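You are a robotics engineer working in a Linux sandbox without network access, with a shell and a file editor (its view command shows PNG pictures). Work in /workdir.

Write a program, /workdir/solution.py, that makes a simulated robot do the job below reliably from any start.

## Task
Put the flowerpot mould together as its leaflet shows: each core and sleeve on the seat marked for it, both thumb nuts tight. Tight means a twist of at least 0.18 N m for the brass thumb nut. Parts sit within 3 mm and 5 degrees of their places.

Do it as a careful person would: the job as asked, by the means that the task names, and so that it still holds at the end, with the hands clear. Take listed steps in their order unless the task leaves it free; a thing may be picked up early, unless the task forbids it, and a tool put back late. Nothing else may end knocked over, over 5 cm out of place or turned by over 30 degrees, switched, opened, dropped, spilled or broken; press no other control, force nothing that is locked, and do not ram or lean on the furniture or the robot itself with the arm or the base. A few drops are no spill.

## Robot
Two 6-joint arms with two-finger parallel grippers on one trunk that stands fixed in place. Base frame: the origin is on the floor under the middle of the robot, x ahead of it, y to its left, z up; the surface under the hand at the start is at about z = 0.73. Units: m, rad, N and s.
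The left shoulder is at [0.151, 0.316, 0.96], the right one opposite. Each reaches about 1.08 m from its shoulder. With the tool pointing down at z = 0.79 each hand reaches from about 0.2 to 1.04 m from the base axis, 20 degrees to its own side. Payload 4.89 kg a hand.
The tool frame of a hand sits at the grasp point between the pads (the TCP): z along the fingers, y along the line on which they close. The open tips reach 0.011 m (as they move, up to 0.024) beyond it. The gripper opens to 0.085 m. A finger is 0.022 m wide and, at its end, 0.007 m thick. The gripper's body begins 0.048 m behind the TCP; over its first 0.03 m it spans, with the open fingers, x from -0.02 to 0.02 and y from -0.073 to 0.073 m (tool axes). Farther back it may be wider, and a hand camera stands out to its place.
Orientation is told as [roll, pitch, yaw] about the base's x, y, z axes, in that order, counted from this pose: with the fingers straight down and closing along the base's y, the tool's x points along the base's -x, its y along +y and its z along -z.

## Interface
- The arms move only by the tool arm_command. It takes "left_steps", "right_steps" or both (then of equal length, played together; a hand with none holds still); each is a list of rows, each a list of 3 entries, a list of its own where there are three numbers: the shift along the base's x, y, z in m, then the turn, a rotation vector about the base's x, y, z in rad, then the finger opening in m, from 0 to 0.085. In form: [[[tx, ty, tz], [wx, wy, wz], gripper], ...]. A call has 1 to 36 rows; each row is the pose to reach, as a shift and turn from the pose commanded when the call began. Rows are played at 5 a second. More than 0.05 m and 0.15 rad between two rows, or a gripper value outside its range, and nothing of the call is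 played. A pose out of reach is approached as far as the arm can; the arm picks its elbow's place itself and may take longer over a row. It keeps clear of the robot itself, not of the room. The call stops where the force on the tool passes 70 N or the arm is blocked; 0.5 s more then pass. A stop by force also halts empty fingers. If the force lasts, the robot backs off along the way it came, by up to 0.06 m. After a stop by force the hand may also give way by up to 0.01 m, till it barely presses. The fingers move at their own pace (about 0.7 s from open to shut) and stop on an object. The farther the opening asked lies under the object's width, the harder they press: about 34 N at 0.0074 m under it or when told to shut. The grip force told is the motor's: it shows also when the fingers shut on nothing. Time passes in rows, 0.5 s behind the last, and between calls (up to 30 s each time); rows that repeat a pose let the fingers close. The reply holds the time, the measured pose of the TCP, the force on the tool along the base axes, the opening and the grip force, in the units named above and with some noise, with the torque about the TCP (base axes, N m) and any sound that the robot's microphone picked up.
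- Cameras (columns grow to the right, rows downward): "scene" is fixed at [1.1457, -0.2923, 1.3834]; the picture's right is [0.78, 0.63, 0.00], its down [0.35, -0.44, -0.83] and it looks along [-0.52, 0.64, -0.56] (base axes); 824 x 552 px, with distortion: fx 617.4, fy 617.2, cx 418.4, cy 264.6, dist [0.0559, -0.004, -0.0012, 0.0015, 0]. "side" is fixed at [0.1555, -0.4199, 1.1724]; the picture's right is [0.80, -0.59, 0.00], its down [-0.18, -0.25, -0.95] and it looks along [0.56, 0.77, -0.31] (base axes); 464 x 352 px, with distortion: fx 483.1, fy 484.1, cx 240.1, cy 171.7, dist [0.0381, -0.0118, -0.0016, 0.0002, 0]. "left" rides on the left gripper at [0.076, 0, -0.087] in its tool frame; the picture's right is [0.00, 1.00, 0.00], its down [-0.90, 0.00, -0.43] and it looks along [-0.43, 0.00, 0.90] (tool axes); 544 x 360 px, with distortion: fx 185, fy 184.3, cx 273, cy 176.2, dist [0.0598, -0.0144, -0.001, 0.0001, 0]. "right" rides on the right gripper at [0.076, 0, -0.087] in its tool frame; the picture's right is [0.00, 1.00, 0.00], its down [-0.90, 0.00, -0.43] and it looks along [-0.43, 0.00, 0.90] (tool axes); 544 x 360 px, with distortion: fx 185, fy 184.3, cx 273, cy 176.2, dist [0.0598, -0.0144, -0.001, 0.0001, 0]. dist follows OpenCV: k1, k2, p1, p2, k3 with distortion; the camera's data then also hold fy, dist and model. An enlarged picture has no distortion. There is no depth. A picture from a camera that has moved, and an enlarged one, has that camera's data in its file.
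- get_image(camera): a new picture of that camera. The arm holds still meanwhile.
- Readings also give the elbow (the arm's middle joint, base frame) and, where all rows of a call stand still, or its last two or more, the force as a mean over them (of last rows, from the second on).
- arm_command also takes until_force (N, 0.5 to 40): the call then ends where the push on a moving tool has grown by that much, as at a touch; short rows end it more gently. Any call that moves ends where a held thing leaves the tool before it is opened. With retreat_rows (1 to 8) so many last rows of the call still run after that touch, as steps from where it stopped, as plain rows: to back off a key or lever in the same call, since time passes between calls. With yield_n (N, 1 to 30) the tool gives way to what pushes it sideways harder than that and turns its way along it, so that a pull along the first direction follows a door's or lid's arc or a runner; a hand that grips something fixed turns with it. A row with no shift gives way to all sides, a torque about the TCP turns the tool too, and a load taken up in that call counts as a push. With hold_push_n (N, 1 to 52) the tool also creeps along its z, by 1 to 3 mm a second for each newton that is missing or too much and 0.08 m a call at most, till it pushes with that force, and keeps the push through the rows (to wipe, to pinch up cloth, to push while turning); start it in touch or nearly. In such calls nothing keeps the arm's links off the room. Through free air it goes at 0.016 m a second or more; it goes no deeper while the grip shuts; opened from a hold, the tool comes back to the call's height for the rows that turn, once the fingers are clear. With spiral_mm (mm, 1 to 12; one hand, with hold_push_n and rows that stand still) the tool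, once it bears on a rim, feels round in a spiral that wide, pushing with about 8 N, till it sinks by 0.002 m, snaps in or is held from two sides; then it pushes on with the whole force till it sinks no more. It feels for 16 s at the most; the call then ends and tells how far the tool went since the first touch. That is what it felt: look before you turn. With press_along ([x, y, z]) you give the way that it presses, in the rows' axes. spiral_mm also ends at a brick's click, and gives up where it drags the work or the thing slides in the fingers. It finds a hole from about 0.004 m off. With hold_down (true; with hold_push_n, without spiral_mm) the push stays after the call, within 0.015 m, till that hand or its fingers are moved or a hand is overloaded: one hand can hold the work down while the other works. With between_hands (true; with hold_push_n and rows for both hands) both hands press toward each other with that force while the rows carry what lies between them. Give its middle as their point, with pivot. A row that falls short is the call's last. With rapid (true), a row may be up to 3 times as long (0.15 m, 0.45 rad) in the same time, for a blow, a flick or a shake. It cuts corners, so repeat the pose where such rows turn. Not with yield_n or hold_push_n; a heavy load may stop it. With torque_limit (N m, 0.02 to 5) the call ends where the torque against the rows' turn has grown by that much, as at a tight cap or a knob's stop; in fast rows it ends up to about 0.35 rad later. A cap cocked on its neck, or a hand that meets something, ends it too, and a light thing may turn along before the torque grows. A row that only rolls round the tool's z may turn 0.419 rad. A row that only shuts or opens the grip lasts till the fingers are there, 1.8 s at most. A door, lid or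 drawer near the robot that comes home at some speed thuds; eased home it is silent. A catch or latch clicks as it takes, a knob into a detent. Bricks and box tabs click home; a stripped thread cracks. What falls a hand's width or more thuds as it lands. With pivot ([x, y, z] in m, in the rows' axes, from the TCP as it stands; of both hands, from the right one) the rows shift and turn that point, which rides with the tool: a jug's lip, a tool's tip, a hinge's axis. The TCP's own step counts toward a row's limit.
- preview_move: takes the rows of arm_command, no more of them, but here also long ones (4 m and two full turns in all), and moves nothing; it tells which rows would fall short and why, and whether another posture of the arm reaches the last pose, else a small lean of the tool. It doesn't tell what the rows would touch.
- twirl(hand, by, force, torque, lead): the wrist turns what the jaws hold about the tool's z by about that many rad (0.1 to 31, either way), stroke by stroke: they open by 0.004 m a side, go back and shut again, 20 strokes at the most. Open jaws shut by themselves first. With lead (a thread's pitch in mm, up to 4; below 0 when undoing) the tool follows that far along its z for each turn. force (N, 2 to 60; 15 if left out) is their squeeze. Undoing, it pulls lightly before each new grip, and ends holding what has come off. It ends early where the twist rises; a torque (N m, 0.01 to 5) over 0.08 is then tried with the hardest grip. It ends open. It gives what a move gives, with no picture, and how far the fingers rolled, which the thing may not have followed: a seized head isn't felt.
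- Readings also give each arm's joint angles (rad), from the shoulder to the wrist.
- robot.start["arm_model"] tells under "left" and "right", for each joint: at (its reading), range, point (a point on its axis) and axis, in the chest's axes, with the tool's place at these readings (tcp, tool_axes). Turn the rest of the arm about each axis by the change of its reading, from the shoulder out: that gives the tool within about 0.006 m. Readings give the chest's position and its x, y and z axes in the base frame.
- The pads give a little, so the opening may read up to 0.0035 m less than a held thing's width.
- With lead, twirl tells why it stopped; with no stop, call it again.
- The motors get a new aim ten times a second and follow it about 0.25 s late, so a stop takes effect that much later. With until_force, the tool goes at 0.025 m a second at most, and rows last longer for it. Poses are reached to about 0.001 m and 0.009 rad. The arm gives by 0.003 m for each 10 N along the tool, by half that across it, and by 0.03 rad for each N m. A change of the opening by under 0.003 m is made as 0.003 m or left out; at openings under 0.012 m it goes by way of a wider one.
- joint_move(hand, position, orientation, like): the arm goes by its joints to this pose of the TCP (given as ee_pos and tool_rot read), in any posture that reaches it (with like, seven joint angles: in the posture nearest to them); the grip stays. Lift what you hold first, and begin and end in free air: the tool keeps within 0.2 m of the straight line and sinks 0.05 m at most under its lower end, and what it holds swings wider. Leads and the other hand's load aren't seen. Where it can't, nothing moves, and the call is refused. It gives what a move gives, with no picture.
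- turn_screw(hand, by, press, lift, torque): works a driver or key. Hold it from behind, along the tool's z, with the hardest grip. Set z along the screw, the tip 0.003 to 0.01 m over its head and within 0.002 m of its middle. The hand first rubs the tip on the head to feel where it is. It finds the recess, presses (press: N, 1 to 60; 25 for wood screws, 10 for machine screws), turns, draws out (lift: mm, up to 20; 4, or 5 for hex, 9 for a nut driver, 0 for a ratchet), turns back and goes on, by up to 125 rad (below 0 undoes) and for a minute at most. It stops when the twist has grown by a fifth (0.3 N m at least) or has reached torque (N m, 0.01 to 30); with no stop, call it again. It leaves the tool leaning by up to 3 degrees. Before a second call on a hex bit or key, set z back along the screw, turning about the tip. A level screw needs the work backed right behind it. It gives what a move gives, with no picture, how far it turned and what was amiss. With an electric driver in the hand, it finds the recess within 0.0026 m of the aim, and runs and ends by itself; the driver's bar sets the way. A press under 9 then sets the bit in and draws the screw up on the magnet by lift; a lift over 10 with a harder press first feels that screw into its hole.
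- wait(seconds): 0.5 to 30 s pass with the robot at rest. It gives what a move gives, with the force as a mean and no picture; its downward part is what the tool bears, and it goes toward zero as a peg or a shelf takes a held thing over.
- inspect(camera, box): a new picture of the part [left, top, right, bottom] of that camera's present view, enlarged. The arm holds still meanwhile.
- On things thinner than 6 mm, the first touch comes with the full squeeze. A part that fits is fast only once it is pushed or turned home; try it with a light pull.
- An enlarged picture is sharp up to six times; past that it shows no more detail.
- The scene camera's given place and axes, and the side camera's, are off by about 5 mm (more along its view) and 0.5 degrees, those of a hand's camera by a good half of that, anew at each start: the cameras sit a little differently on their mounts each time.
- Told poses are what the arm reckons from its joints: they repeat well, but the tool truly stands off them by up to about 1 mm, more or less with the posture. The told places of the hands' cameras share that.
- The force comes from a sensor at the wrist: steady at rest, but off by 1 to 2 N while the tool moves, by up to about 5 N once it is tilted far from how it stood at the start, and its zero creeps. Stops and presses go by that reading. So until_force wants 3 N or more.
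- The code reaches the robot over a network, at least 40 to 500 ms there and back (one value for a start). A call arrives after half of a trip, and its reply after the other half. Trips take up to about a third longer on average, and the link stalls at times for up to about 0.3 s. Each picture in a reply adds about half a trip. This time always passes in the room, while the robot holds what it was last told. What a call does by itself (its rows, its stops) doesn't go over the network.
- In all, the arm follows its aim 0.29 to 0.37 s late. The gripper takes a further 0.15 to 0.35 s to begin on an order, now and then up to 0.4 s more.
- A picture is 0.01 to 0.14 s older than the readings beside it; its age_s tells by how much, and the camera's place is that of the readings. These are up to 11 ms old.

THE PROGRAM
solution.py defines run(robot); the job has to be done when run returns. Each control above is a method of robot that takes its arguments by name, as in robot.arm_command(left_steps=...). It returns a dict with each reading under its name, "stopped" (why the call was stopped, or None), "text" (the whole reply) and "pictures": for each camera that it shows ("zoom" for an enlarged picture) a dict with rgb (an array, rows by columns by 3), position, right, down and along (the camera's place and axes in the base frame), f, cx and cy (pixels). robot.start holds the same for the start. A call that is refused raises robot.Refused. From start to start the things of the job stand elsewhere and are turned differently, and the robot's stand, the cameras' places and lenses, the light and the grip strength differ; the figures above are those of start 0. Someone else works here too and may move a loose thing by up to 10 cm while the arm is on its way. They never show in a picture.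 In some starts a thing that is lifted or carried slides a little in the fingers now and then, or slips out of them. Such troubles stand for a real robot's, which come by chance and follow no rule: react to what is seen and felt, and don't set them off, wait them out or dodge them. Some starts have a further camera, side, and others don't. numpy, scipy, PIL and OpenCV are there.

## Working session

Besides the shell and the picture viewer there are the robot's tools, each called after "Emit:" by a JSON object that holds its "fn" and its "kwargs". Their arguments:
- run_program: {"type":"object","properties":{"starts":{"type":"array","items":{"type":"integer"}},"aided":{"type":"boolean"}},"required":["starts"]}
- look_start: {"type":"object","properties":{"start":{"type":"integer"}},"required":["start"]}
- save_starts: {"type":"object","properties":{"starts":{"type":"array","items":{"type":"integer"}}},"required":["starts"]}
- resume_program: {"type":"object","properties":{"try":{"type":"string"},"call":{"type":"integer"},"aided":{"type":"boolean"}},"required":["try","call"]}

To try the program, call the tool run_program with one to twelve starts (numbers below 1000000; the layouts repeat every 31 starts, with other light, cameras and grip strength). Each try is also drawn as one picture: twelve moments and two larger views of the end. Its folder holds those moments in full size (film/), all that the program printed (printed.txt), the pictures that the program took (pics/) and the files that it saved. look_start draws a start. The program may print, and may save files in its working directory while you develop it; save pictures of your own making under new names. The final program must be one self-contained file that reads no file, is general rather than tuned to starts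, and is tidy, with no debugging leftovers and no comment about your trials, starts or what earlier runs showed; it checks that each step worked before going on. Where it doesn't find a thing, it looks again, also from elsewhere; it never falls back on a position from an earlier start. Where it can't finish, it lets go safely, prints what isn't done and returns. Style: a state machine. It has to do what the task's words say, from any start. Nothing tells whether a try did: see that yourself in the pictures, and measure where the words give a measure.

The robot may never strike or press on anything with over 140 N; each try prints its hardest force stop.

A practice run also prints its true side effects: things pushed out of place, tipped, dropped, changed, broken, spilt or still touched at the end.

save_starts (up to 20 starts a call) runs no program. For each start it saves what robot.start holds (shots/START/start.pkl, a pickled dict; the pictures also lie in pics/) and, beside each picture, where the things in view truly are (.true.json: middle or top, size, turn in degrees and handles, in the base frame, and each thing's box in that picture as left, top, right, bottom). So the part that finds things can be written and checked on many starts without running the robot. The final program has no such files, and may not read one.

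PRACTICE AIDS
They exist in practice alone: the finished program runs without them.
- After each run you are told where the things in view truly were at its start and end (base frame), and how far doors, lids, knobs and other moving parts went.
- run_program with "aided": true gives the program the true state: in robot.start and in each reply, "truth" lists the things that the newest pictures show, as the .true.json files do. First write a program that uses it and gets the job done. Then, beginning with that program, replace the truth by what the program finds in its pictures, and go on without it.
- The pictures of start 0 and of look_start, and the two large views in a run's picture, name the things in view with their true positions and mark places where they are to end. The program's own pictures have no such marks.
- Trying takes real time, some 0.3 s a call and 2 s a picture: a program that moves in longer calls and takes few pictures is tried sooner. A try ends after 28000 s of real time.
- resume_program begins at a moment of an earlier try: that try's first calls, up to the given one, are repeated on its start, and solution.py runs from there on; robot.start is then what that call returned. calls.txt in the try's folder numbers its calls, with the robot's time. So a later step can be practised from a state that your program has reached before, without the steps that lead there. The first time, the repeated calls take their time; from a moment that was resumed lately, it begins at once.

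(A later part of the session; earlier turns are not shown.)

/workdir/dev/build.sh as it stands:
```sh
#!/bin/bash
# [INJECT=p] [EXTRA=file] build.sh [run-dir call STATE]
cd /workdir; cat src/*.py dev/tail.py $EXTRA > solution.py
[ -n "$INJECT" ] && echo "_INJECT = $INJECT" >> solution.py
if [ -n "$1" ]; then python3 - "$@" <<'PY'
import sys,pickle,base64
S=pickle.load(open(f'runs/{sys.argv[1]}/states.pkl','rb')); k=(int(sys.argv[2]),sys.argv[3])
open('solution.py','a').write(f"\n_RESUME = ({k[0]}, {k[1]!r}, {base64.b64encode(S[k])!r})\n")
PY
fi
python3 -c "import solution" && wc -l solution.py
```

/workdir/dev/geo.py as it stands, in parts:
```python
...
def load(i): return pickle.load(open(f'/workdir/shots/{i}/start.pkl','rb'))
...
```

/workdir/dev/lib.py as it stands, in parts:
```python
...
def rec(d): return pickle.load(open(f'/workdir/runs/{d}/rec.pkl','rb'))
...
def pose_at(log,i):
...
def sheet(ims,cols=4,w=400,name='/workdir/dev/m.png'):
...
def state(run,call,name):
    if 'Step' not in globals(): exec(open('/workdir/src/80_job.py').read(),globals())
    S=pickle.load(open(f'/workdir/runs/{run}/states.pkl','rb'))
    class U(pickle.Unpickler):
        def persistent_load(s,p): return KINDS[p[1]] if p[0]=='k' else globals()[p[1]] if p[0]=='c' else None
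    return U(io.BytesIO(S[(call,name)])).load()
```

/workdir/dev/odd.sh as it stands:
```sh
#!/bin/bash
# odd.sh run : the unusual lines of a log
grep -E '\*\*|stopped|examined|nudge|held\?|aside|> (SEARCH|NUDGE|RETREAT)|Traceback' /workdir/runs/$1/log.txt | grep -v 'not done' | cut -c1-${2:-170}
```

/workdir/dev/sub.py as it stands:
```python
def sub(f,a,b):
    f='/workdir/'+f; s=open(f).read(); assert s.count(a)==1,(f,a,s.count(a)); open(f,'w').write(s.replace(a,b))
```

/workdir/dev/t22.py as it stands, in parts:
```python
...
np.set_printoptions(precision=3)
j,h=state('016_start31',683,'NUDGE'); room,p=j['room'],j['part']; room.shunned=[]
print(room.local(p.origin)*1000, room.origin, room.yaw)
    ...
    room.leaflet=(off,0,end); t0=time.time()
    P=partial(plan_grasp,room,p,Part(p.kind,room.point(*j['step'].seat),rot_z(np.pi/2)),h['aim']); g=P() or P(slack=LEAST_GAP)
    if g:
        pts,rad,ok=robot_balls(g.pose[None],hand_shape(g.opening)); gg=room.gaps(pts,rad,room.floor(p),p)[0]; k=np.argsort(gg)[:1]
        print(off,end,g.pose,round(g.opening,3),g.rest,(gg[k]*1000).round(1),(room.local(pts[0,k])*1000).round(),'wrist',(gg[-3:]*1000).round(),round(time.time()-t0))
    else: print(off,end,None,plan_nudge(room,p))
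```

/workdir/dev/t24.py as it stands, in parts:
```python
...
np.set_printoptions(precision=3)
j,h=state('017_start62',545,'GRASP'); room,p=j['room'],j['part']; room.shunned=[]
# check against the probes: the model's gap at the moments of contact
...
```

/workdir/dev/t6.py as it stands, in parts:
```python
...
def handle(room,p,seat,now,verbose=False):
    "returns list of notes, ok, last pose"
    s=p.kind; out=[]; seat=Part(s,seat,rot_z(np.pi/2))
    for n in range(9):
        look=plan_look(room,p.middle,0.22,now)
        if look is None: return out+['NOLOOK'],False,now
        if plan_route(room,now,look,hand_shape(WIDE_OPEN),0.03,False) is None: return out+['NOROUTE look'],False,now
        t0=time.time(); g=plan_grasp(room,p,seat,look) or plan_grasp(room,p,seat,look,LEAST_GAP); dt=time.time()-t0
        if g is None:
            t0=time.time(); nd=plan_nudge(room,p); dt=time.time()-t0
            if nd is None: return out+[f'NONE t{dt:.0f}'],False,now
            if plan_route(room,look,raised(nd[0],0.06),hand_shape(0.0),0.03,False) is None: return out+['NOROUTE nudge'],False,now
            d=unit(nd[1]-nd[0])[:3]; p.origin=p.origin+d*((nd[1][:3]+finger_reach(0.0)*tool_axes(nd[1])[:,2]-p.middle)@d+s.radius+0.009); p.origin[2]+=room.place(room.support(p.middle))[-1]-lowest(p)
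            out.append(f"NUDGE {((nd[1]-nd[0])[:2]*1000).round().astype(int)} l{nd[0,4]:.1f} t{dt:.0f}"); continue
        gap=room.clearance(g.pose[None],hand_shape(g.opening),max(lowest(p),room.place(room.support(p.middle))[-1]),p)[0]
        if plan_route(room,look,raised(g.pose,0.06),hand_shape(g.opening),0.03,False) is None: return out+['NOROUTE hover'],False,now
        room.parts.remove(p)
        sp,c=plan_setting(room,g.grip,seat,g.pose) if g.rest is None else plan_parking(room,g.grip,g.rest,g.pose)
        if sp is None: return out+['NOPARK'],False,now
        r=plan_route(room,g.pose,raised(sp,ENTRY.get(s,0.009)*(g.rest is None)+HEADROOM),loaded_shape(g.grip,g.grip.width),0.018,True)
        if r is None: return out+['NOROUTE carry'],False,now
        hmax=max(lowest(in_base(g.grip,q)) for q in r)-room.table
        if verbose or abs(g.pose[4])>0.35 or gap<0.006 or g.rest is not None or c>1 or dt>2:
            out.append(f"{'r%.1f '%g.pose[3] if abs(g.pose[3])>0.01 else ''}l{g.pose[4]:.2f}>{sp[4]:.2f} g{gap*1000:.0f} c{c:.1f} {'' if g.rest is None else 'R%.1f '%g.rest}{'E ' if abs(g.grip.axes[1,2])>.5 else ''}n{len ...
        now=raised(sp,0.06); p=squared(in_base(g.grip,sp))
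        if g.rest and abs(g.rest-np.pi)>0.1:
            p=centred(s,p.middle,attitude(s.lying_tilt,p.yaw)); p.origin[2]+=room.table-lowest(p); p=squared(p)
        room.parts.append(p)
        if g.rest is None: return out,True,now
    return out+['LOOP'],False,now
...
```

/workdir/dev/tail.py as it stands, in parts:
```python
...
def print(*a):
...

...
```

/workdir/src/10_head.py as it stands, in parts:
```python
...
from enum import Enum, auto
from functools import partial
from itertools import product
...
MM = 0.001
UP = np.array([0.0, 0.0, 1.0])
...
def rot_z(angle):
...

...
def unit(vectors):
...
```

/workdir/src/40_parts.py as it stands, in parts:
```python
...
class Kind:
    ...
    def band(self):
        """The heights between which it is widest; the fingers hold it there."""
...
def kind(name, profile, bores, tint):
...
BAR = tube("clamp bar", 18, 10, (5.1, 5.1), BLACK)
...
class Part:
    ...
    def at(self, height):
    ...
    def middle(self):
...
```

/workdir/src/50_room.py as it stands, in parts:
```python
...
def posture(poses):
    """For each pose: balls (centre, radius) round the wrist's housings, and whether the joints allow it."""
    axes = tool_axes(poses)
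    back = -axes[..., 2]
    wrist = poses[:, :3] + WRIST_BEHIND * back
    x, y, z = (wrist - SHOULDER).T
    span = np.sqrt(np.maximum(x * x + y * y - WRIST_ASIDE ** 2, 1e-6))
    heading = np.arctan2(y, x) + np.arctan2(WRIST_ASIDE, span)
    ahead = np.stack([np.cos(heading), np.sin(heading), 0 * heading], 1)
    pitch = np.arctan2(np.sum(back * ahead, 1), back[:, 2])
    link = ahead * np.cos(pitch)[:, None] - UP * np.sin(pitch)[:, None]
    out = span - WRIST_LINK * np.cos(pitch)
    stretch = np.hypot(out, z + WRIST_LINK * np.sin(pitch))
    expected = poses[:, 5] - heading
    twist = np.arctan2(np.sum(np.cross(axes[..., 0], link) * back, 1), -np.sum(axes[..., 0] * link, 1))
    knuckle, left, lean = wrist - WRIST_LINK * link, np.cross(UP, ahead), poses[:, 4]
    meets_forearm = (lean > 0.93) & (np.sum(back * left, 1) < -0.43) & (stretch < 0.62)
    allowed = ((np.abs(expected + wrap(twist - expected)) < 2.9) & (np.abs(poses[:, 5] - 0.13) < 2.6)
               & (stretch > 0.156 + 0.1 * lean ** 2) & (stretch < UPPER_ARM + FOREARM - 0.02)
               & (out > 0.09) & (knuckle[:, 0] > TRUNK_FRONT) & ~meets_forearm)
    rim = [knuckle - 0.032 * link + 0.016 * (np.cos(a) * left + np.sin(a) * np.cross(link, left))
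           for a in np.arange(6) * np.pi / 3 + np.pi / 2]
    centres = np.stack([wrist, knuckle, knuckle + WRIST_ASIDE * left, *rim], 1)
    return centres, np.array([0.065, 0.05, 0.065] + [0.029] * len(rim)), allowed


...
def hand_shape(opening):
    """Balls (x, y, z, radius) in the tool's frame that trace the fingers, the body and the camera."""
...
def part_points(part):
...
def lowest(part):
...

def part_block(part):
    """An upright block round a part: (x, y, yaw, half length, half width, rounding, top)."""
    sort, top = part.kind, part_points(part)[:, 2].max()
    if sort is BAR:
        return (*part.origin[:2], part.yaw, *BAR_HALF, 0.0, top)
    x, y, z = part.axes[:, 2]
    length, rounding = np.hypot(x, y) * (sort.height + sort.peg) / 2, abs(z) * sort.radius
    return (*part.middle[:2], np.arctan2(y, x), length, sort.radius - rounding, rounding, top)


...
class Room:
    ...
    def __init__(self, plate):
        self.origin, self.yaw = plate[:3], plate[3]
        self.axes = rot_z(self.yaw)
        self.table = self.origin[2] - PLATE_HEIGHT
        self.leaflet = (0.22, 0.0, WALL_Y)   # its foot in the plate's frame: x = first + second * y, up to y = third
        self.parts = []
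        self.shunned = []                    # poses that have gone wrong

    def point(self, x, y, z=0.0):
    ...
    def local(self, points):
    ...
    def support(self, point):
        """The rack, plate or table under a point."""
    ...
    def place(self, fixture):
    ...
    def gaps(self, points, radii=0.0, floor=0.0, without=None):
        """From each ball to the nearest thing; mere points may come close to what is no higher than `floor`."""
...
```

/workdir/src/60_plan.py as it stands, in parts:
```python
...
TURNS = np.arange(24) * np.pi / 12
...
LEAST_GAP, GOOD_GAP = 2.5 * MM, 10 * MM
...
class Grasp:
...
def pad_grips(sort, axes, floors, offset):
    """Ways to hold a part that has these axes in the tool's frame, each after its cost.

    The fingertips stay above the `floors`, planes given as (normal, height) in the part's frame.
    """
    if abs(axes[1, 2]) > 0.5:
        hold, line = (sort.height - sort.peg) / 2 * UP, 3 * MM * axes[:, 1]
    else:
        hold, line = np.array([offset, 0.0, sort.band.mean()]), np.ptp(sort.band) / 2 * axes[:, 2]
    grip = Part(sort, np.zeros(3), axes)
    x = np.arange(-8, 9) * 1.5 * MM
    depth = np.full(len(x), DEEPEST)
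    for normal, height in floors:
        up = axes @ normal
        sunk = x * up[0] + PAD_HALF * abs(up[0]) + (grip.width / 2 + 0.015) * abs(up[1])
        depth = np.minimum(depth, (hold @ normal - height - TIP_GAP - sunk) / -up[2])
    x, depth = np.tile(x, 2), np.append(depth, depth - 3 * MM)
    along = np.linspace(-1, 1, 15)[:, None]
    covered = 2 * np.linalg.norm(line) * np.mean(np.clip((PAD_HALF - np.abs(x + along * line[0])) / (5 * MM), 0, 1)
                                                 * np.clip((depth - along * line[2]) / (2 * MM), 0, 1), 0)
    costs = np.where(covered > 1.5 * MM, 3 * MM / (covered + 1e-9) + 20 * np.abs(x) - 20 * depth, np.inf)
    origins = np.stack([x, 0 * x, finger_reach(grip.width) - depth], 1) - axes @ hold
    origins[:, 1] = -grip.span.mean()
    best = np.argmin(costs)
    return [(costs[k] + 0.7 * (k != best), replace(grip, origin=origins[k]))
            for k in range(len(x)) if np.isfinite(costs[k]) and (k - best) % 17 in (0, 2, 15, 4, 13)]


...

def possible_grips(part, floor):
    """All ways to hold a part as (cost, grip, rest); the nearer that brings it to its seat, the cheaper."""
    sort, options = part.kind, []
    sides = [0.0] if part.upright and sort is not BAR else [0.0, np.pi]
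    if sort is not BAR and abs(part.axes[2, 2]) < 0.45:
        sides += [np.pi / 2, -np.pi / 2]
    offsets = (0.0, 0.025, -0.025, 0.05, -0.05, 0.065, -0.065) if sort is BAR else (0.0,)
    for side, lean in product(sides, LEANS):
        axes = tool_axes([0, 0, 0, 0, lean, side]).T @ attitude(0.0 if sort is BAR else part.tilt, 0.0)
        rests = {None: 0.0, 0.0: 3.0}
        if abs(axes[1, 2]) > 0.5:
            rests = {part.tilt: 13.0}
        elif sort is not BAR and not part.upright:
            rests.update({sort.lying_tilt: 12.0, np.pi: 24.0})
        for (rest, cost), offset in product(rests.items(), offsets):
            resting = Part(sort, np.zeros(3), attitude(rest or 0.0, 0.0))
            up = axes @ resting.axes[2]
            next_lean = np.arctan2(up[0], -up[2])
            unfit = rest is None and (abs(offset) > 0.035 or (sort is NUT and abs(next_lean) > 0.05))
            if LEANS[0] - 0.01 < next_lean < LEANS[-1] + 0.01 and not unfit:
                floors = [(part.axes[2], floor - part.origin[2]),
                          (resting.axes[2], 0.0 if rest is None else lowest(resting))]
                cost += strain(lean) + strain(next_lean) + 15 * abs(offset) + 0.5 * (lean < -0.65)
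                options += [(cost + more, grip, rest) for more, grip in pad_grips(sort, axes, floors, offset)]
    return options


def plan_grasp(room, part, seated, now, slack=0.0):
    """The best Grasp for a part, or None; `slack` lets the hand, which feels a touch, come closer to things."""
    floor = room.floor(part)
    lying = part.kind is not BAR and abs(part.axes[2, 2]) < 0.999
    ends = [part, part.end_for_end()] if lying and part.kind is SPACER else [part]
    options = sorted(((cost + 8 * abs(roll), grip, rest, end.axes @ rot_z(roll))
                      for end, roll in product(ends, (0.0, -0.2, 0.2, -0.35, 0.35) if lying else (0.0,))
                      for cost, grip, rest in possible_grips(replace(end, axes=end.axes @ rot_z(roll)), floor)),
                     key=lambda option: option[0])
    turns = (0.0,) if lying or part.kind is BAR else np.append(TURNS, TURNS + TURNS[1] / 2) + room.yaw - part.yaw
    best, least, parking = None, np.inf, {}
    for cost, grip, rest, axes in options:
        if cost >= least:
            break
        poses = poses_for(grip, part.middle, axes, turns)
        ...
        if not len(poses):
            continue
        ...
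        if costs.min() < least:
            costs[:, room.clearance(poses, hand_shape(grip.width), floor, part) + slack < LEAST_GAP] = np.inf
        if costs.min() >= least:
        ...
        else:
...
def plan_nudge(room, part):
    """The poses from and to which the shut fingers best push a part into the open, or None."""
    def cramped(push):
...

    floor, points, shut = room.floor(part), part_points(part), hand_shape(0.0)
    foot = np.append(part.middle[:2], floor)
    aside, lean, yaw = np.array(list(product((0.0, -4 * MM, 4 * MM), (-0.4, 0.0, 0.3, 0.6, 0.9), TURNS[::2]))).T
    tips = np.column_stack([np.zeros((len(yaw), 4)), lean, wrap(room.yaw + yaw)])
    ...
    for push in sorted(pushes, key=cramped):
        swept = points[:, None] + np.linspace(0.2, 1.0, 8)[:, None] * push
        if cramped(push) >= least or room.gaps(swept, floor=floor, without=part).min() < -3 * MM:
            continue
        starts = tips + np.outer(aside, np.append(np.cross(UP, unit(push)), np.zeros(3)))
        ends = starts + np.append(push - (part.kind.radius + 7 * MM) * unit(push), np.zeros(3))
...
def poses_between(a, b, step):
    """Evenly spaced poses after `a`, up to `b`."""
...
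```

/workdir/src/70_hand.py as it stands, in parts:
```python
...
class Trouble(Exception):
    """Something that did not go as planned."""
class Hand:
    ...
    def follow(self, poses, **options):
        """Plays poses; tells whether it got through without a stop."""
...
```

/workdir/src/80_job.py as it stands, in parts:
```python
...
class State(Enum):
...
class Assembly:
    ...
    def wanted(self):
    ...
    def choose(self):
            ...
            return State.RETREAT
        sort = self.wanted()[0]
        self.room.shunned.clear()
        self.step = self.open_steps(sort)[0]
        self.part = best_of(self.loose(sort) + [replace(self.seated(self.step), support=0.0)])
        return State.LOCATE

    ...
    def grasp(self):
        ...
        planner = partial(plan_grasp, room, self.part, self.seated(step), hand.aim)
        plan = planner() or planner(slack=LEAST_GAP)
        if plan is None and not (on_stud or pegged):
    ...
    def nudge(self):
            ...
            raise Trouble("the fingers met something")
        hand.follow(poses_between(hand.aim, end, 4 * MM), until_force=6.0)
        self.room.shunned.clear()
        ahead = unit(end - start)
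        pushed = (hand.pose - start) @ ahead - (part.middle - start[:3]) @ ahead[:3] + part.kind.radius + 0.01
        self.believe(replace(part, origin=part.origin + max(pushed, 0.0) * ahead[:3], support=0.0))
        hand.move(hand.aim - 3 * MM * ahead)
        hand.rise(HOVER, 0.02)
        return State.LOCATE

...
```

```bash
cd /workdir/dev; python3 - <<'E'
from sub import sub
sub('src/50_room.py','[0.029] * len(rim)','[0.03] * len(rim)')
sub('src/60_plan.py','''def plan_grasp(room, part, seated, now, slack=0.0):
    """The best Grasp for a part, or None; `slack` lets the hand, which feels a touch, come closer to things."""
    floor = room.floor(part)
''','''def plan_grasp(room, part, seated, now, cramped=False):
    """The best Grasp for a part, or None; if `cramped`, it tries more turns and lets the fingers come closer."""
    floor = room.floor(part)
    slack, count = (LEAST_GAP, 144) if cramped else (0.0, 48)
''')
sub('src/60_plan.py','''np.append(TURNS, TURNS + TURNS[1] / 2) + room.yaw - part.yaw''','''np.arange(count) * 2 * np.pi / count + room.yaw - part.yaw''')
sub('src/80_job.py','planner(slack=LEAST_GAP)','planner(cramped=True)')
sub('dev/t22.py','P(slack=LEAST_GAP)','P(cramped=True)')
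sub('dev/t22.py',"(gg[-3:]*1000).round()","(gg[-9:].min()*1000).round(1)")
sub('dev/t22.py',"state('016_start31',683,'NUDGE')","state('017_start62',545,'GRASP')")
sub('dev/t6.py','plan_grasp(room,p,seat,look,LEAST_GAP)','plan_grasp(room,p,seat,look,True)')
E
python3 t22.py | cut -c1-140; (timeout 500 python3 t6.py $(seq 0 15) > a.out &); timeout 500 python3 t6.py $(seq 16 30) > b.out; sleep 10; cat a.out b.out | grep -E 'NO|LOOP|NUDGE| g[0-3] | g-'; cat a.out b.out | wc -l
```

```text
[257.405 235.778 -14.   ] [0.697 0.308 0.745] 0.002330303862677066
0.264 0.186 [ 0.948  0.534  0.76   0.     0.84  -2.136] 0.035 0.0 [0.8] [[281. 187.  13.]] wrist 2.6 5
0.264 0.19 [ 0.948  0.535  0.762  0.     0.924 -2.179] 0.035 0.0 [1.2] [[279. 186.  13.]] wrist 3.0 4
0.264 0.194 None (array([ 0.921,  0.521,  0.757,  0.   ,  0.9  , -2.092]), array([ 0.945,  0.528,  0.757,  0.   ,  0.9  , -2.092]))
0.264 0.198 None (array([ 0.921,  0.521,  0.757,  0.   ,  0.9  , -2.092]), array([ 0.945,  0.528,  0.757,  0.   ,  0.9  , -2.092]))
0.264 0.202 None (array([ 0.921,  0.521,  0.757,  0.   ,  0.9  , -2.092]), array([ 0.945,  0.528,  0.757,  0.   ,  0.9  , -2.092]))
0.268 0.186 [ 0.949  0.536  0.763  0.     0.84  -2.092] 0.035 0.0 [3.] [[285. 184.  19.]] wrist 4.9 2
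0.268 0.19 [ 0.948  0.535  0.756  0.     0.84  -2.136] 0.035 0.0 [0.8] [[281. 187.   9.]] wrist 2.5 4
0.268 0.194 [ 0.947  0.533  0.758  0.     0.84  -2.136] 0.035 0.0 [1.2] [[280. 190.   8.]] wrist 4.2 4
0.268 0.198 [ 0.948  0.535  0.762  0.     0.924 -2.179] 0.035 0.0 [0.9] [[280. 197.   7.]] wrist 3.0 4
0.268 0.202 [ 0.948  0.535  0.762  0.     0.924 -2.179] 0.035 0.0 [0.9] [[280. 197.   7.]] wrist 3.0 5
0.272 0.186 [ 0.948  0.534  0.756  0.     0.84  -2.092] 0.035 0.0 [3.1] [[283. 188.   9.]] wrist 6.4 2
0.272 0.19 [ 0.948  0.534  0.76   0.     0.84  -2.092] 0.035 0.0 [4.5] [[283. 193.  10.]] wrist 6.5 2
0.272 0.194 [ 0.947  0.532  0.758  0.     0.84  -2.092] 0.035 0.0 [2.9] [[282. 191.   8.]] wrist 8.2 2
0.272 0.198 [ 0.949  0.536  0.763  0.     0.84  -2.092] 0.035 0.0 [3.1] [[284. 200.   9.]] wrist 4.9 2
0.272 0.202 [ 0.948  0.535  0.756  0.     0.84  -2.136] 0.035 0.0 [0.8] [[281. 198.   2.]] wrist 2.5 5
0 11 thumb nu l0.92>0.92 g0 c0.6 R0.0 n13 h33 t5
24 7 red slee l-0.64>-0.64 g16 c0.0 n17 h48 t1; thumb nu l0.00>0.00 g3 c0.1 n20 h77 t0; thumb nu l0.59>0.59 g7 c0.5 R0.0 n13 h25 t1
31
```

```bash
cd /workdir; dev/odd.sh 016_start56 130 | head -24; echo; dev/odd.sh 016_start50 130 | grep -A12 -m1 -E '#40[0-9]'; python3 - <<'E'
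import pickle
for r,(a,b) in (('016_start56',(60,260)),('016_start50',(400,425))):
    S=pickle.load(open(f'runs/{r}/states.pkl','rb')); print([k for k in S if a<=k[0]<=b and k[1] in('GRASP','NUDGE')])
E
```

```text
150 #103 ** CARRY: INJECTED drop
152 #104 held? 0 [39.8 94.7 48.9]
155 #106 > SEARCH
167 #113 examined s0.79 [39.8 94.7  2. ] 0 [ 24.8 104.6  -4.3] 107 | err [-1.5 -0.7  0.2] true tilt 107
167 #113 > NUDGE
167 #113 nudge [ 709.7  492.1  759.2    0.  -400.   524. ] [-19.3   5.2   0.    0.    0.    0. ]
201 #118 > SEARCH
218 #126 examined s0.40 [  6.4 109.6   2. ] 0 [ 19.5 101.6   2.4] 21.43 | err [-6.7 -3.7  6.8] true tilt 107
239 #136 examined s0.87 [ 23.7 104.8   2. ] 0.86 [ 24.7 104.6  -4.2] 106.8 | err [-1.5 -0.7  0.2] true tilt 107
239 #136 > NUDGE
239 #136 nudge [ 709.6  492.1  759.2    0.  -400.   524. ] [-19.3   5.2   0.    0.    0.    0. ]
273 #141 > SEARCH
290 #149 examined s0.81 [  6.5 109.6   2. ] 0 [ 24.8 104.6  -4.7] 106.1 | err [-1.5 -0.7 -0.2] true tilt 107
290 #149 > NUDGE
290 #149 nudge [ 709.7  492.1  759.2    0.  -400.   524. ] [-19.3   5.2   0.    0.    0.    0. ]
322 #154 > SEARCH
339 #162 examined s0.38 [  6.  109.9   2. ] 0 [ 18.4 104.4  -6.4] 19.01 | err [-7.8 -0.9 -1.9] true tilt 107
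359 #172 examined s0.66 [ 23.7 104.9   2. ] 0.84 [ 24.7 104.6  -4.6] 107 | err [-1.6 -0.7 -0.2] true tilt 107
359 #172 > NUDGE
359 #172 nudge [ 709.6  492.1  759.2    0.  -400.   524. ] [-19.3   5.2   0.    0.    0.    0. ]
388 #177 > SEARCH
404 #185 examined s0.38 [  6.  109.8   2. ] 0 [ 19.9 102.5  -3.8] 154.6 | err [-6.3 -2.9  0.7] true tilt 107
425 #195 examined s0.81 [ 23.9 105.    2. ] 0.84 [ 24.9 104.6  -4.3] 106.9 | err [-1.4 -0.8  0.1] true tilt 107
425 #195 > NUDGE

778 #405 examined s0.39 [-26.4 -77.3   2. ] 0.74 [-26.3 -74.2   2.2] 89.47 | err [-36.1  -0.3 -15.9] true tilt 34
797 #413 examined s0.86 [ 15.8 -72.    2. ] 0.74 [ 11.1 -74.8  18.4] 33.83 | err [ 1.3 -0.9  0.3] true tilt 34
829 #425 ** GRASP: the spacer is not in the hand
832 #427 > SEARCH
848 #435 examined s0.51 [ 11.1 -74.5  16. ] 0 [ 11.5 -77.9  20.5] 45.09 | err [ 1.7 -4.   2.4] true tilt 33
879 #444 ** GRASP: the spacer is not in the hand
882 #446 > SEARCH
901 #454 examined s0.68 [ 10.9 -76.   16. ] 0 [ 10.5 -75.   18.4] 32.45 | err [ 1.6 -1.1  0.3] true tilt 32
931 #466 ** GRASP: the spacer is not in the hand
934 #468 > SEARCH
951 #476 examined s0.76 [ 10.5 -74.8  16. ] 0 [ 10.4 -74.7  18.3] 32.56 | err [ 1.5 -0.8  0.2] true tilt 32
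980 #488 ** GRASP: the spacer is not in the hand
983 #490 > SEARCH
[(71, 'GRASP'), (93, 'GRASP'), (113, 'GRASP'), (113, 'NUDGE'), (136, 'GRASP'), (136, 'NUDGE'), (149, 'GRASP'), (149, 'NUDGE'), (172, 'GRASP'), (172, 'NUDGE'), (195, 'GRASP'), (195, 'NUDGE'), (218, 'GRASP'), (218, 'NUDGE'), (241, 'GRASP'), (241, 'NUDGE')]
[(413, 'GRASP')]
```

```bash
cd /workdir; cat > dev/x_one.py <<'E'

_plain_thaw = _thaw
def _thaw(job, data, rec):
    _plain_thaw(job, data, rec)
    if len(job.room.leaflet) == 2: job.room.leaflet = (*job.room.leaflet, 0.22)
    job.choose = lambda: State.RETREAT
E
EXTRA=dev/x_one.py dev/build.sh 016_start56 113 GRASP
```

```text
1992 solution.py
```

Emit:
{"fn": "resume_program", "kwargs": {"try": "016_start56", "call": 113, "aided": true}}

```text
start 56: the program ran to its end; ended at 387 s after 81 calls; force stops 0; side effects: none; picture: runs/021_start56/film.png
truly, at the start (base frame, m): small brass core middle [0.683, 0.55, 0.748], turned -90.0 degrees; yellow mould sleeve middle [0.848, 0.385, 0.747], turned -136.0 degrees; white pouring cup middle [0.628, 0.255, 0.745], turned -90.0 degrees; medium brass core middle [0.738, 0.55, 0.749], turned -90.0 degrees; red mould sleeve middle [0.547, 0.398, 0.747], turned -84.0 degrees; white pouring cup middle [0.683, 0.255, 0.745], turned -90.0 degrees; large brass core middle [0.628, 0.55, 0.751], turned -90.0 degrees; blue mould sleeve middle [0.738, 0.422, 0.747], turned -142.0 degrees; white pouring cup middle [0.738, 0.255, 0.745], turned -90.0 degrees; black clamp bar middle [0.722, 0.2, 0.735], turned 9.0 degrees; steel spacer middle [0.764, 0.357, 0.747], turned -178.0 degrees; steel spacer middle [0.57, 0.303, 0.747], turned -111.0 degrees; brass thumb nut middle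 [0.538, 0.537, 0.737], turned -151.0 degrees; brass thumb nut middle [0.775, 0.601, 0.737], turned -159.0 degrees; green door panel middle [0.635, 0.085, 0.789], turned -90.0 degrees; glazed wall pane middle [0.675, 0.085, 0.789], turned -90.0 degrees
truly, at the end (base frame, m): small brass core middle [0.648, 0.448, 0.749], turned 119.0 degrees; yellow mould sleeve middle [0.848, 0.385, 0.747], turned -136.0 degrees; white pouring cup middle [0.628, 0.255, 0.745], turned -90.0 degrees; medium brass core middle [0.648, 0.405, 0.75], turned -120.0 degrees; red mould sleeve middle [0.547, 0.398, 0.747], turned -84.0 degrees; white pouring cup middle [0.683, 0.255, 0.745], turned -90.0 degrees; large brass core middle [0.648, 0.362, 0.752], turned -135.0 degrees; blue mould sleeve middle [0.738, 0.422, 0.747], turned -142.0 degrees; white pouring cup middle [0.738, 0.255, 0.745], turned -90.0 degrees; black clamp bar middle [0.722, 0.2, 0.735], turned 9.0 degrees; steel spacer middle [0.764, 0.357, 0.747], turned -178.0 degrees; steel spacer middle [0.57, 0.303, 0.747], turned -111.0 degrees; brass thumb nut middle [0.538, 0.537, 0.737], turned -151.0 degrees; brass thumb nut middle [0.775, 0.601, 0.737], turned -159.0 degrees; mould leaflet middle [1.004, 0.408, 0.863], turned -87.0 degrees; grooved white post middle [0.817, 0.124, 0.801], turned -90.0 degrees
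left: 11
```

```bash
cd /workdir; EXTRA=dev/x_one.py dev/build.sh 016_start50 413 GRASP
```

```text
1992 solution.py
```

Emit:
{"fn": "resume_program", "kwargs": {"try": "016_start50", "call": 413, "aided": true}}

```text
start 50: the program ran to its end; ended at 1523 s after 202 calls; force stops 0; side effects: none; picture: runs/022_start50/film.png
truly, at the start (base frame, m): small brass core middle [0.533, 0.5, 0.748], turned -90.0 degrees; yellow mould sleeve middle [0.394, 0.352, 0.747], turned 48.0 degrees; white pouring cup middle [0.478, 0.205, 0.745], turned -90.0 degrees; medium brass core middle [0.588, 0.5, 0.749], turned -90.0 degrees; red mould sleeve middle [0.718, 0.139, 0.747], turned 127.0 degrees; white pouring cup middle [0.533, 0.205, 0.745], turned -90.0 degrees; large brass core middle [0.478, 0.5, 0.751], turned -90.0 degrees; blue mould sleeve middle [0.644, 0.443, 0.747], turned 110.0 degrees; white pouring cup middle [0.588, 0.205, 0.745], turned -90.0 degrees; black clamp bar middle [0.323, 0.504, 0.735], turned -82.0 degrees; steel spacer middle [0.333, 0.268, 0.747], turned -102.0 degrees; steel spacer middle [0.536, 0.362, 0.747], turned -141.0 degrees; brass thumb nut middle [0.601, 0.345, 0.737], turned -83.0 degrees; brass thumb nut middle [0.636, 0.246, 0.737], turned 15.0 degrees; green door panel middle [0.485, 0.035, 0.789], turned -90.0 degrees; glazed wall pane middle [0.525, 0.035, 0.789], turned -90.0 degrees
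truly, at the end (base frame, m): small brass core middle [0.498, 0.398, 0.749], turned -90.0 degrees; yellow mould sleeve middle [0.498, 0.398, 0.761], turned 48.0 degrees; white pouring cup middle [0.478, 0.205, 0.745], turned -90.0 degrees; medium brass core middle [0.498, 0.355, 0.75], turned -89.0 degrees; red mould sleeve middle [0.498, 0.356, 0.761], turned 128.0 degrees; white pouring cup middle [0.533, 0.205, 0.745], turned -90.0 degrees; large brass core middle [0.498, 0.312, 0.752], turned -13.0 degrees; blue mould sleeve middle [0.498, 0.313, 0.761], turned 169.0 degrees; white pouring cup middle [0.588, 0.205, 0.745], turned -90.0 degrees; black clamp bar middle [0.323, 0.504, 0.735], turned -82.0 degrees; steel spacer middle [0.498, 0.433, 0.761], turned -112.0 degrees; steel spacer middle [0.508, 0.28, 0.762], turned 146.0 degrees; brass thumb nut middle [0.601, 0.345, 0.737], turned -83.0 degrees; brass thumb nut middle [0.636, 0.246, 0.737], turned 15.0 degrees; glazed wall pane middle [0.525, 0.035, 0.789], turned -90.0 degrees; green door panel middle [0.485, 0.035, 0.789], turned -90.0 degrees
left: 7
```

```bash
cd /workdir; for r in $(ls runs | tail -2); do echo == $r; grep -v 'not done' runs/$r/log.txt | grep -v ' close\| located' | cut -c1-150 | head -40; done
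```

```text
== 021_start56
0 #114 > NUDGE
0 #114 nudge [ 710.5  509.3  756.9    0.     0.  1571.2] [-113.   -0.    0.    0.    0.    0.]
211 #119 > LOCATE small core
211 #119 > SEARCH
228 #127 examined s0.77 [-67.5 104.6   2. ] 0 [-68.4  94.   -4.7] 106.4 | err [-1.6 -0.4 -0.2] true tilt 107
228 #127 plan [ 0.578  0.498  0.758  0.     0.    -0.233] 0.04501 1.857
254 #134 gripped 0.028 0.02901
256 #135 > SET_ASIDE
263 #137 aside [ 0.8  0.3  0.1  3.   1.  -2.3] [-199.7   81.1   13.5]
266 #139 > LOCATE small core
266 #139 > SEARCH
286 #148 examined s0.84 [-199.3   80.3    2. ] 0 [-200.1   81.7   -4.6] 106.7 | err [-1.3 -0.8 -0.1] true tilt 107
286 #148 plan [ 0.463  0.482  0.752 -0.     1.092 -0.268] 0.034 0
314 #156 gripped 0.0175 0.018
315 #157 > SET_ASIDE
325 #159 aside [ 0.8  0.1 -0.   0.8  1.6  0. ] [-189.5   64.2   12.7]
328 #161 > LOCATE small core
328 #161 > SEARCH
345 #169 examined s0.87 [-179.3   80.1    2. ] 0 [-181.1   79.2    0.4] 0.2123 | err [-1.4 -0.2 -0.1] true tilt 0
345 #169 plan [0.466 0.484 0.764 0.    0.    1.571] 0.034 None
365 #179 gripped 0.0178 0.018
370 #182 grip s0.61 [-0.4  1.7 -0. ] | err [-1.1  0.4 -0.4] true tilt 7
374 #185 lowered 8.1
380 #186 spiral -1.807  it sank and bears again, or is held from
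384 #189 check s0.70 [-0.2  0.4  0. ]
384 #189 > REVIEW
385 #191 check s0.97 [-0.  0.  0.]
385 #192 check s0.97 [-0.2  0.3  0. ]
385 #193 check s1.00 [-0.4  0.4  0. ]
385 #193 > RETREAT
== 022_start50
0 #414 plan [ 0.512  0.277  0.782  0.     0.    -0.924] 0.032 None
845 #421 gripped 0.0205 0.016
847 #422 ** GRASP: the spacer is not in the hand
850 #424 > LOCATE spacer
850 #424 > SEARCH
866 #432 examined s0.49 [ 10.9 -74.8  16. ] 0 [ 12.8 -75.4  19.4] 40.43 | err [ 3.  -1.5  1.2] true tilt 33
892 #442 examined s0.74 [ 10.8 -75.   16. ] 0.95 [ 10.5 -74.7  18.2] 33.12 | err [ 0.7 -0.9  0. ] true tilt 33
892 #442 plan [0.511 0.277 0.782 0.    0.    2.225] 0.032 None
951 #454 gripped 0.0205 0.016
953 #455 ** GRASP: the spacer is not in the hand
956 #457 > LOCATE spacer
956 #457 > SEARCH
975 #465 examined s0.74 [ 10.2 -75.   16. ] 0 [ 10.3 -74.9  18.7] 33.31 | err [ 1.5 -1.   0.5] true tilt 33
975 #465 > NUDGE
975 #465 nudge [ 544.4  293.4  770.6    0.   900.  -523.1] [-32.5 -56.3   0.    0.    0.    0. ]
1001 #470 > LOCATE spacer
1001 #470 > SEARCH
1016 #478 examined s0.81 [  8.  -78.8  16. ] 0 [ 10.5 -74.8  18.3] 34.25 | err [ 1.6 -0.9  0.2] true tilt 34
1016 #478 plan [0.511 0.277 0.782 0.    0.    2.157] 0.032 None
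1064 #485 gripped 0.0205 0.016
1066 #486 ** GRASP: the spacer is not in the hand
1068 #488 > LOCATE spacer
1068 #488 > SEARCH
1087 #496 examined s0.74 [  9.9 -75.3  16. ] 0 [ 10.3 -74.9  18.6] 34 | err [ 1.5 -1.   0.5] true tilt 34
1087 #496 plan [ 0.511  0.276  0.782  0.     0.    -1.01 ] 0.032 None
1137 #503 gripped 0.0205 0.016
1139 #504 ** GRASP: the spacer is not in the hand
1142 #506 > LOCATE spacer
1142 #506 > SEARCH
1159 #514 examined s0.76 [ 10.3 -74.9  16. ] 0 [ 10.3 -74.6  18.2] 33.53 | err [ 1.5 -0.7  0.1] true tilt 33
1159 #514 > NUDGE
1159 #514 nudge [ 543.   291.1  770.6    0.   900.  -523.1] [-31.  -53.7   0.    0.    0.    0. ]
1185 #519 > LOCATE spacer
1185 #519 > SEARCH
1200 #527 examined s0.70 [  8.3 -78.1  16. ] 0 [ 10.2 -74.9  18.6] 34.12 | err [ 1.3 -1.1  0.4] true tilt 34
1200 #527 plan [0.512 0.275 0.782 0.    0.084 2.097] 0.032 None
1252 #538 gripped 0.0205 0.016
1254 #539 ** GRASP: the spacer is not in the hand
1257 #541 > LOCATE spacer
1257 #541 > SEARCH
```

```bash
cd /workdir; grep -v 'not done' runs/022_start50/log.txt | grep -v ' close\| located' | cut -c1-150 | grep -E 'nudge|stopped|\*\*' | tail -12; cd dev; python3 - <<'E'
from lib import *
L=rec('022_start50')
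ims=[L[i][2]['pictures']['zoom']['rgb'][:,:,::-1] for i in range(43,54) if L[i][0]=='inspect']
sheet([np.clip(255*(i/255)**0.7,0,255).astype(np.uint8) for i in ims[-4:]],2,544)
j,h=state('022_start50',465,'NUDGE'); room,p=j['room'],j['part']
print(room.local(p.at(0))*1000,room.local(p.at(0.034))*1000)
for i in range(52,58):
    if 'left_ee_pos' in L[i][2]: print(i,L[i][0],len(L[i][1].get('left_steps',[])),room.local(pose_at(L,i)[:3])*1000,L[i][2]['left_ft_force'],L[i][2]['stopped'])
E
```

```text
847 #422 ** GRASP: the spacer is not in the hand
953 #455 ** GRASP: the spacer is not in the hand
975 #465 nudge [ 544.4  293.4  770.6    0.   900.  -523.1] [-32.5 -56.3   0.    0.    0.    0. ]
1066 #486 ** GRASP: the spacer is not in the hand
1139 #504 ** GRASP: the spacer is not in the hand
1159 #514 nudge [ 543.   291.1  770.6    0.   900.  -523.1] [-31.  -53.7   0.    0.    0.    0. ]
1254 #539 ** GRASP: the spacer is not in the hand
1328 #557 ** GRASP: the spacer is not in the hand
1348 #567 nudge [ 542.8  290.9  770.6    0.   900.  -523.1] [-31.  -53.7   0.    0.    0.    0. ]
1442 #592 ** GRASP: the spacer is not in the hand
1521 #614 ** GRASP: the spacer is not in the hand
[ 15.7 -82.5   4.4] [  4.9 -67.3  32.8]
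52 arm_command 26 [ 45.7 -60.8  86.5] [-0.7, -1.0, -0.2] None
53 arm_command 20 [ 45.8 -60.7  26.8] [-0.7, -1.1, 0.0] None
54 arm_command 18 [ 37.4 -75.   27. ] [1.0, -0.3, -0.4] stopped in row 7 (left hand): the force on the tool changed by as much as was asked; the commanded pose now lies on the row's line, as far along as the tool got
55 arm_command 2 [ 38.8 -72.7  26.8] [-0.8, -1.8, 0.1] None
56 arm_command 4 [ 38.8 -72.7  86.8] [-0.7, -1.1, -0.4] None
57 arm_command 6 [117.5 -79.   64.5] [0.7, -2.4, 0.8] None
```

View /workdir/dev/m.png

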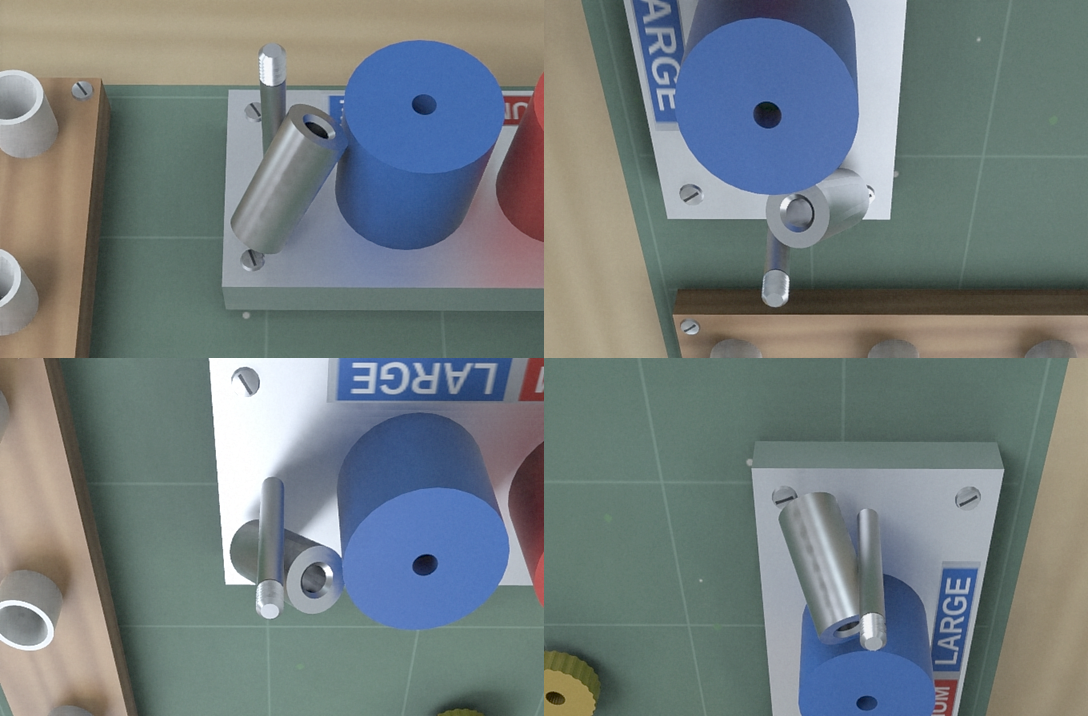

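```bash
cd /workdir/dev; python3 - <<'E'
from sub import sub
P='src/60_plan.py'; J='src/80_job.py'
sub(P,'floor, part) + slack < LEAST_GAP] = np.inf','floor, part) < LEAST_GAP] = np.inf')
sub(P,'''    floor, points, shut = room.floor(part), part_points(part), hand_shape(0.0)
    foot = np.append(part.middle[:2], floor)
''','''    floor, shut = room.floor(part), hand_shape(0.0)
    foot = np.append(part.middle[:2], floor)
    body = np.vstack([part_points(part), np.linspace(part.origin, part.at(part.kind.height), 16)])
    closest = np.minimum(room.gaps(body, floor=floor, without=part), 0.0) - 1.5 * MM
''')
sub(P,'''        swept = points[:, None] + np.linspace(0.2, 1.0, 8)[:, None] * push
        if cramped(push) >= least or room.gaps(swept, floor=floor, without=part).min() < -3 * MM:
            continue
''','''        if (cramped(push) >= least or any(unit(push) @ way > 0.7 for way in room.blocked)
                or np.any(room.gaps(np.linspace(body, body + push, 40), floor=floor, without=part) < closest)):
            continue
''')
sub('src/50_room.py','''        self.shunned = []                    # poses that have gone wrong
''','''        self.shunned = []                    # poses that have gone wrong for the part in work
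        self.blocked = []                    # directions in which it could not be pushed

    def start_afresh(self):
        self.shunned, self.blocked = [], []
''')
sub(J,'''        sort = self.wanted()[0]
        self.room.shunned.clear()
''','''        sort = self.wanted()[0]
        self.room.start_afresh()
''')
sub(J,'''            self.room.shunned.clear()
            raise Trouble(f"no room to push the {part.kind.name}")
''','''            self.room.start_afresh()
            raise Trouble(f"no room to push the {part.kind.name}")
''')
sub(J,'''        hand.follow(poses_between(hand.aim, end, 4 * MM), until_force=6.0)
        self.room.shunned.clear()
        ahead = unit(end - start)
''','''        ahead = unit(end - start)
        if not hand.follow(poses_between(hand.aim, end, 4 * MM), until_force=6.0):
            self.room.blocked.append(ahead[:3])
        self.room.shunned.clear()
''')
sub('dev/x_one.py',"    job.choose =","    job.room.__dict__.setdefault('blocked', [])\n    job.choose =")
E
cat > t25.py <<'E'
from lib import *
np.set_printoptions(precision=3)
for run,call in (('022_start50',414),('022_start50',442),('022_start50',478),('021_start56',114)):
    j,h=state(run,call,'GRASP'); room,p=j['room'],j['part']; room.start_afresh()
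    P=partial(plan_grasp,room,p,Part(p.kind,room.point(*j['step'].seat),rot_z(np.pi/2)),h['aim']); t0=time.time()
    g=P() or P(cramped=True); print(run,call,g and (g.pose,g.opening,g.rest),round(time.time()-t0))
    for k in range(4):
        t0=time.time(); n=plan_nudge(room,p)
        if n is None: print('  none'); break
        print('  nudge',room.local(n[0][:3])*1000,n[0][4:],(n[1]-n[0])[:2]*1000,round(time.time()-t0)); room.blocked.append(unit(n[1]-n[0])[:3])
E
python3 t25.py
```

```text
022_start50 414 None 91
  none
022_start50 442 None 94
  none
022_start50 478 None 104
  none
021_start56 114 None 32
  nudge [ 63.761 104.632  13.373] [0.    1.571] [-113.      -0.045] 1
  nudge [-14.239 104.632  13.373] [0.    1.571] [73.     0.029] 1
  none
```

```bash
cd /workdir/dev; cat > t26.py <<'E'
from lib import *
import cProfile,pstats
j,h=state('022_start50',414,'GRASP'); room,p=j['room'],j['part']; room.start_afresh()
P=partial(plan_grasp,room,p,Part(p.kind,room.point(*j['step'].seat),rot_z(np.pi/2)),h['aim'])
cProfile.runctx('P()',globals(),locals(),'prof.out'); pstats.Stats('prof.out').sort_stats('cumtime').print_stats(16)
E
python3 t26.py | cut -c1-130 | tail -22
```

```text
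   Ordered by: cumulative time
   List reduced from 242 to 16 due to restriction <16>

   ncalls  tottime  percall  cumtime  percall filename:lineno(function)
        1    0.000    0.000   69.286   69.286 {built-in method builtins.exec}
        1    0.003    0.003   69.286   69.286 <string>:1(<module>)
        1    0.251    0.251   69.283   69.283 <string>:1083(plan_grasp)
    15660    0.105    0.000   63.064    0.004 <string>:879(clearance)
    15660    3.363    0.000   52.879    0.003 <string>:871(gaps)
    15660    0.184    0.000   37.103    0.002 <string>:845(blocks)
   209976    1.721    0.000   36.314    0.000 <string>:763(part_block)
   210537    3.211    0.000   32.309    0.000 <string>:749(part_points)
   922194   11.047    0.000   20.478    0.000 <string>:43(circle)
    15660    0.250    0.000   10.013    0.001 <string>:742(robot_balls)
    15660    1.884    0.000    9.222    0.001 <string>:694(posture)
   350916    0.664    0.000    9.110    0.000 <string>:787(outside)
   350916    4.243    0.000    6.388    0.000 <string>:778(beside)
    31320    0.321    0.000    5.401    0.000 <string>:57(rectangle)
```

```bash
cd /workdir/dev; python3 - <<'E'
from sub import sub
P='src/60_plan.py'; R='src/50_room.py'
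sub('src/10_head.py','from functools import partial','from functools import lru_cache, partial')
sub(R,'''def part_block(part):''','''@lru_cache(maxsize=64)
def part_block(part):''')
sub(R,'''    rim = [knuckle - 0.032 * link + 0.016 * (np.cos(a) * left + np.sin(a) * np.cross(link, left))
           for a in np.arange(6) * np.pi / 3 + np.pi / 2]
''','''    across = np.cross(link, left)
    rim = [knuckle - 0.032 * link + 0.016 * (np.cos(a) * across + np.sin(a) * left) for a in np.arange(6) * np.pi / 3]
''')
sub(P,'''    The fingertips stay above the `floors`, planes given as (normal, height) in the part's frame.
    """
    if abs(axes[1, 2]) > 0.5:
        hold, line = (sort.height - sort.peg) / 2 * UP, 3 * MM * axes[:, 1]
    else:
        hold, line = np.array([offset, 0.0, sort.band.mean()]), np.ptp(sort.band) / 2 * axes[:, 2]
''','''    The fingertips stay above the `floors`, planes given as (normal, height) in the part's frame.
    The hold is `offset` along the part from its middle.
    """
    if abs(axes[1, 2]) > 0.5:
        hold, line = (sort.height - sort.peg) / 2 * UP, 3 * MM * axes[:, 1]
    elif sort is BAR:
        hold, line = np.array([offset, 0.0, sort.height / 2]), sort.height / 2 * axes[:, 2]
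    else:
        hold, line = (sort.band.mean() + offset) * UP, (np.ptp(sort.band) / 2 - abs(offset)) * axes[:, 2]
''')
sub(P,'''def possible_grips(part, floor):''','''def possible_grips(part, floor, cramped):''')
sub(P,'''    offsets = (0.0, 0.025, -0.025, 0.05, -0.05, 0.065, -0.065) if sort is BAR else (0.0,)
''','''    offsets = [0.0]
    if sort is BAR:
        offsets += [0.025, -0.025, 0.05, -0.05, 0.065, -0.065]
    elif cramped and not part.upright and np.ptp(sort.band) > 0.03:
        offsets += [0.012, -0.012]
''')
sub(P,'''                      for cost, grip, rest in possible_grips(replace(end, axes=end.axes @ rot_z(roll)), floor)),
                     key=lambda option: option[0])
''','''                      for cost, grip, rest in possible_grips(replace(end, axes=end.axes @ rot_z(roll)), floor, cramped)
                      ), key=lambda option: option[0])
''')
sub(P,"if `cramped`, it tries more turns and lets the fingers come closer","if `cramped`, it tries more ways and lets the fingers come closer")
sub('dev/t6.py',"p.origin[2]+=room.place(room.support(p.middle))[-1]-lowest(p)\n","p.origin[2]+=room.place(room.support(p.middle))[-1]-lowest(p); part_block.cache_clear()\n")
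E
python3 t25.py
```

```text
022_start50 414 (array([ 0.52 ,  0.266,  0.772,  0.   , -0.16 ,  2.218]), 0.032, np.float64(1.5707963267948966)) 55
  none
022_start50 442 (array([ 0.518,  0.268,  0.772,  0.   , -0.08 ,  2.225]), 0.032, np.float64(1.5707963267948966)) 56
  none
022_start50 478 (array([ 0.519,  0.265,  0.771,  0.   , -0.08 ,  2.157]), 0.032, np.float64(1.5707963267948966)) 62
  none
021_start56 114 None 16
  nudge [ 63.761 104.632  13.373] [0.    1.571] [-113.      -0.045] 1
  nudge [-14.239 104.632  13.373] [0.    1.571] [73.     0.029] 1
  none
```

```bash
cd /workdir; EXTRA=dev/x_one.py dev/build.sh 016_start50 413 GRASP
```

```text
2008 solution.py
```

Emit:
{"fn": "resume_program", "kwargs": {"try": "016_start50", "call": 413, "aided": true}}

```text
start 50: the program ran to its end; ended at 926 s after 49 calls; force stops 0; side effects: none; picture: runs/023_start50/film.png
truly, at the start (base frame, m): small brass core middle [0.533, 0.5, 0.748], turned -90.0 degrees; yellow mould sleeve middle [0.394, 0.352, 0.747], turned 48.0 degrees; white pouring cup middle [0.478, 0.205, 0.745], turned -90.0 degrees; medium brass core middle [0.588, 0.5, 0.749], turned -90.0 degrees; red mould sleeve middle [0.718, 0.139, 0.747], turned 127.0 degrees; white pouring cup middle [0.533, 0.205, 0.745], turned -90.0 degrees; large brass core middle [0.478, 0.5, 0.751], turned -90.0 degrees; blue mould sleeve middle [0.644, 0.443, 0.747], turned 110.0 degrees; white pouring cup middle [0.588, 0.205, 0.745], turned -90.0 degrees; black clamp bar middle [0.323, 0.504, 0.735], turned -82.0 degrees; steel spacer middle [0.333, 0.268, 0.747], turned -102.0 degrees; steel spacer middle [0.536, 0.362, 0.747], turned -141.0 degrees; brass thumb nut middle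 [0.601, 0.345, 0.737], turned -83.0 degrees; brass thumb nut middle [0.636, 0.246, 0.737], turned 15.0 degrees; green door panel middle [0.485, 0.035, 0.789], turned -90.0 degrees; glazed wall pane middle [0.525, 0.035, 0.789], turned -90.0 degrees
truly, at the end (base frame, m): yellow mould sleeve middle [0.498, 0.398, 0.761], turned 48.0 degrees; white pouring cup middle [0.478, 0.205, 0.745], turned -90.0 degrees; red mould sleeve middle [0.498, 0.356, 0.761], turned 128.0 degrees; white pouring cup middle [0.533, 0.205, 0.745], turned -90.0 degrees; blue mould sleeve middle [0.498, 0.313, 0.761], turned 170.0 degrees; white pouring cup middle [0.588, 0.205, 0.745], turned -90.0 degrees; black clamp bar middle [0.323, 0.504, 0.735], turned -82.0 degrees; steel spacer middle [0.498, 0.433, 0.761], turned -112.0 degrees; steel spacer middle [0.498, 0.277, 0.761], turned 114.0 degrees; brass thumb nut middle [0.601, 0.345, 0.737], turned -83.0 degrees; brass thumb nut middle [0.636, 0.246, 0.737], turned 15.0 degrees; mould leaflet middle [0.867, 0.363, 0.863], turned -94.0 degrees; brick plinth middle [0.545, -0.13, 0.74], turned -90.0 degrees; grooved white post middle [0.667, 0.074, 0.801], turned -90.0 degrees; gold finial middle [0.666, -0.195, 0.742], turned 90.0 degrees; green door panel middle [0.485, 0.035, 0.789], turned -90.0 degrees
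left: 6
```

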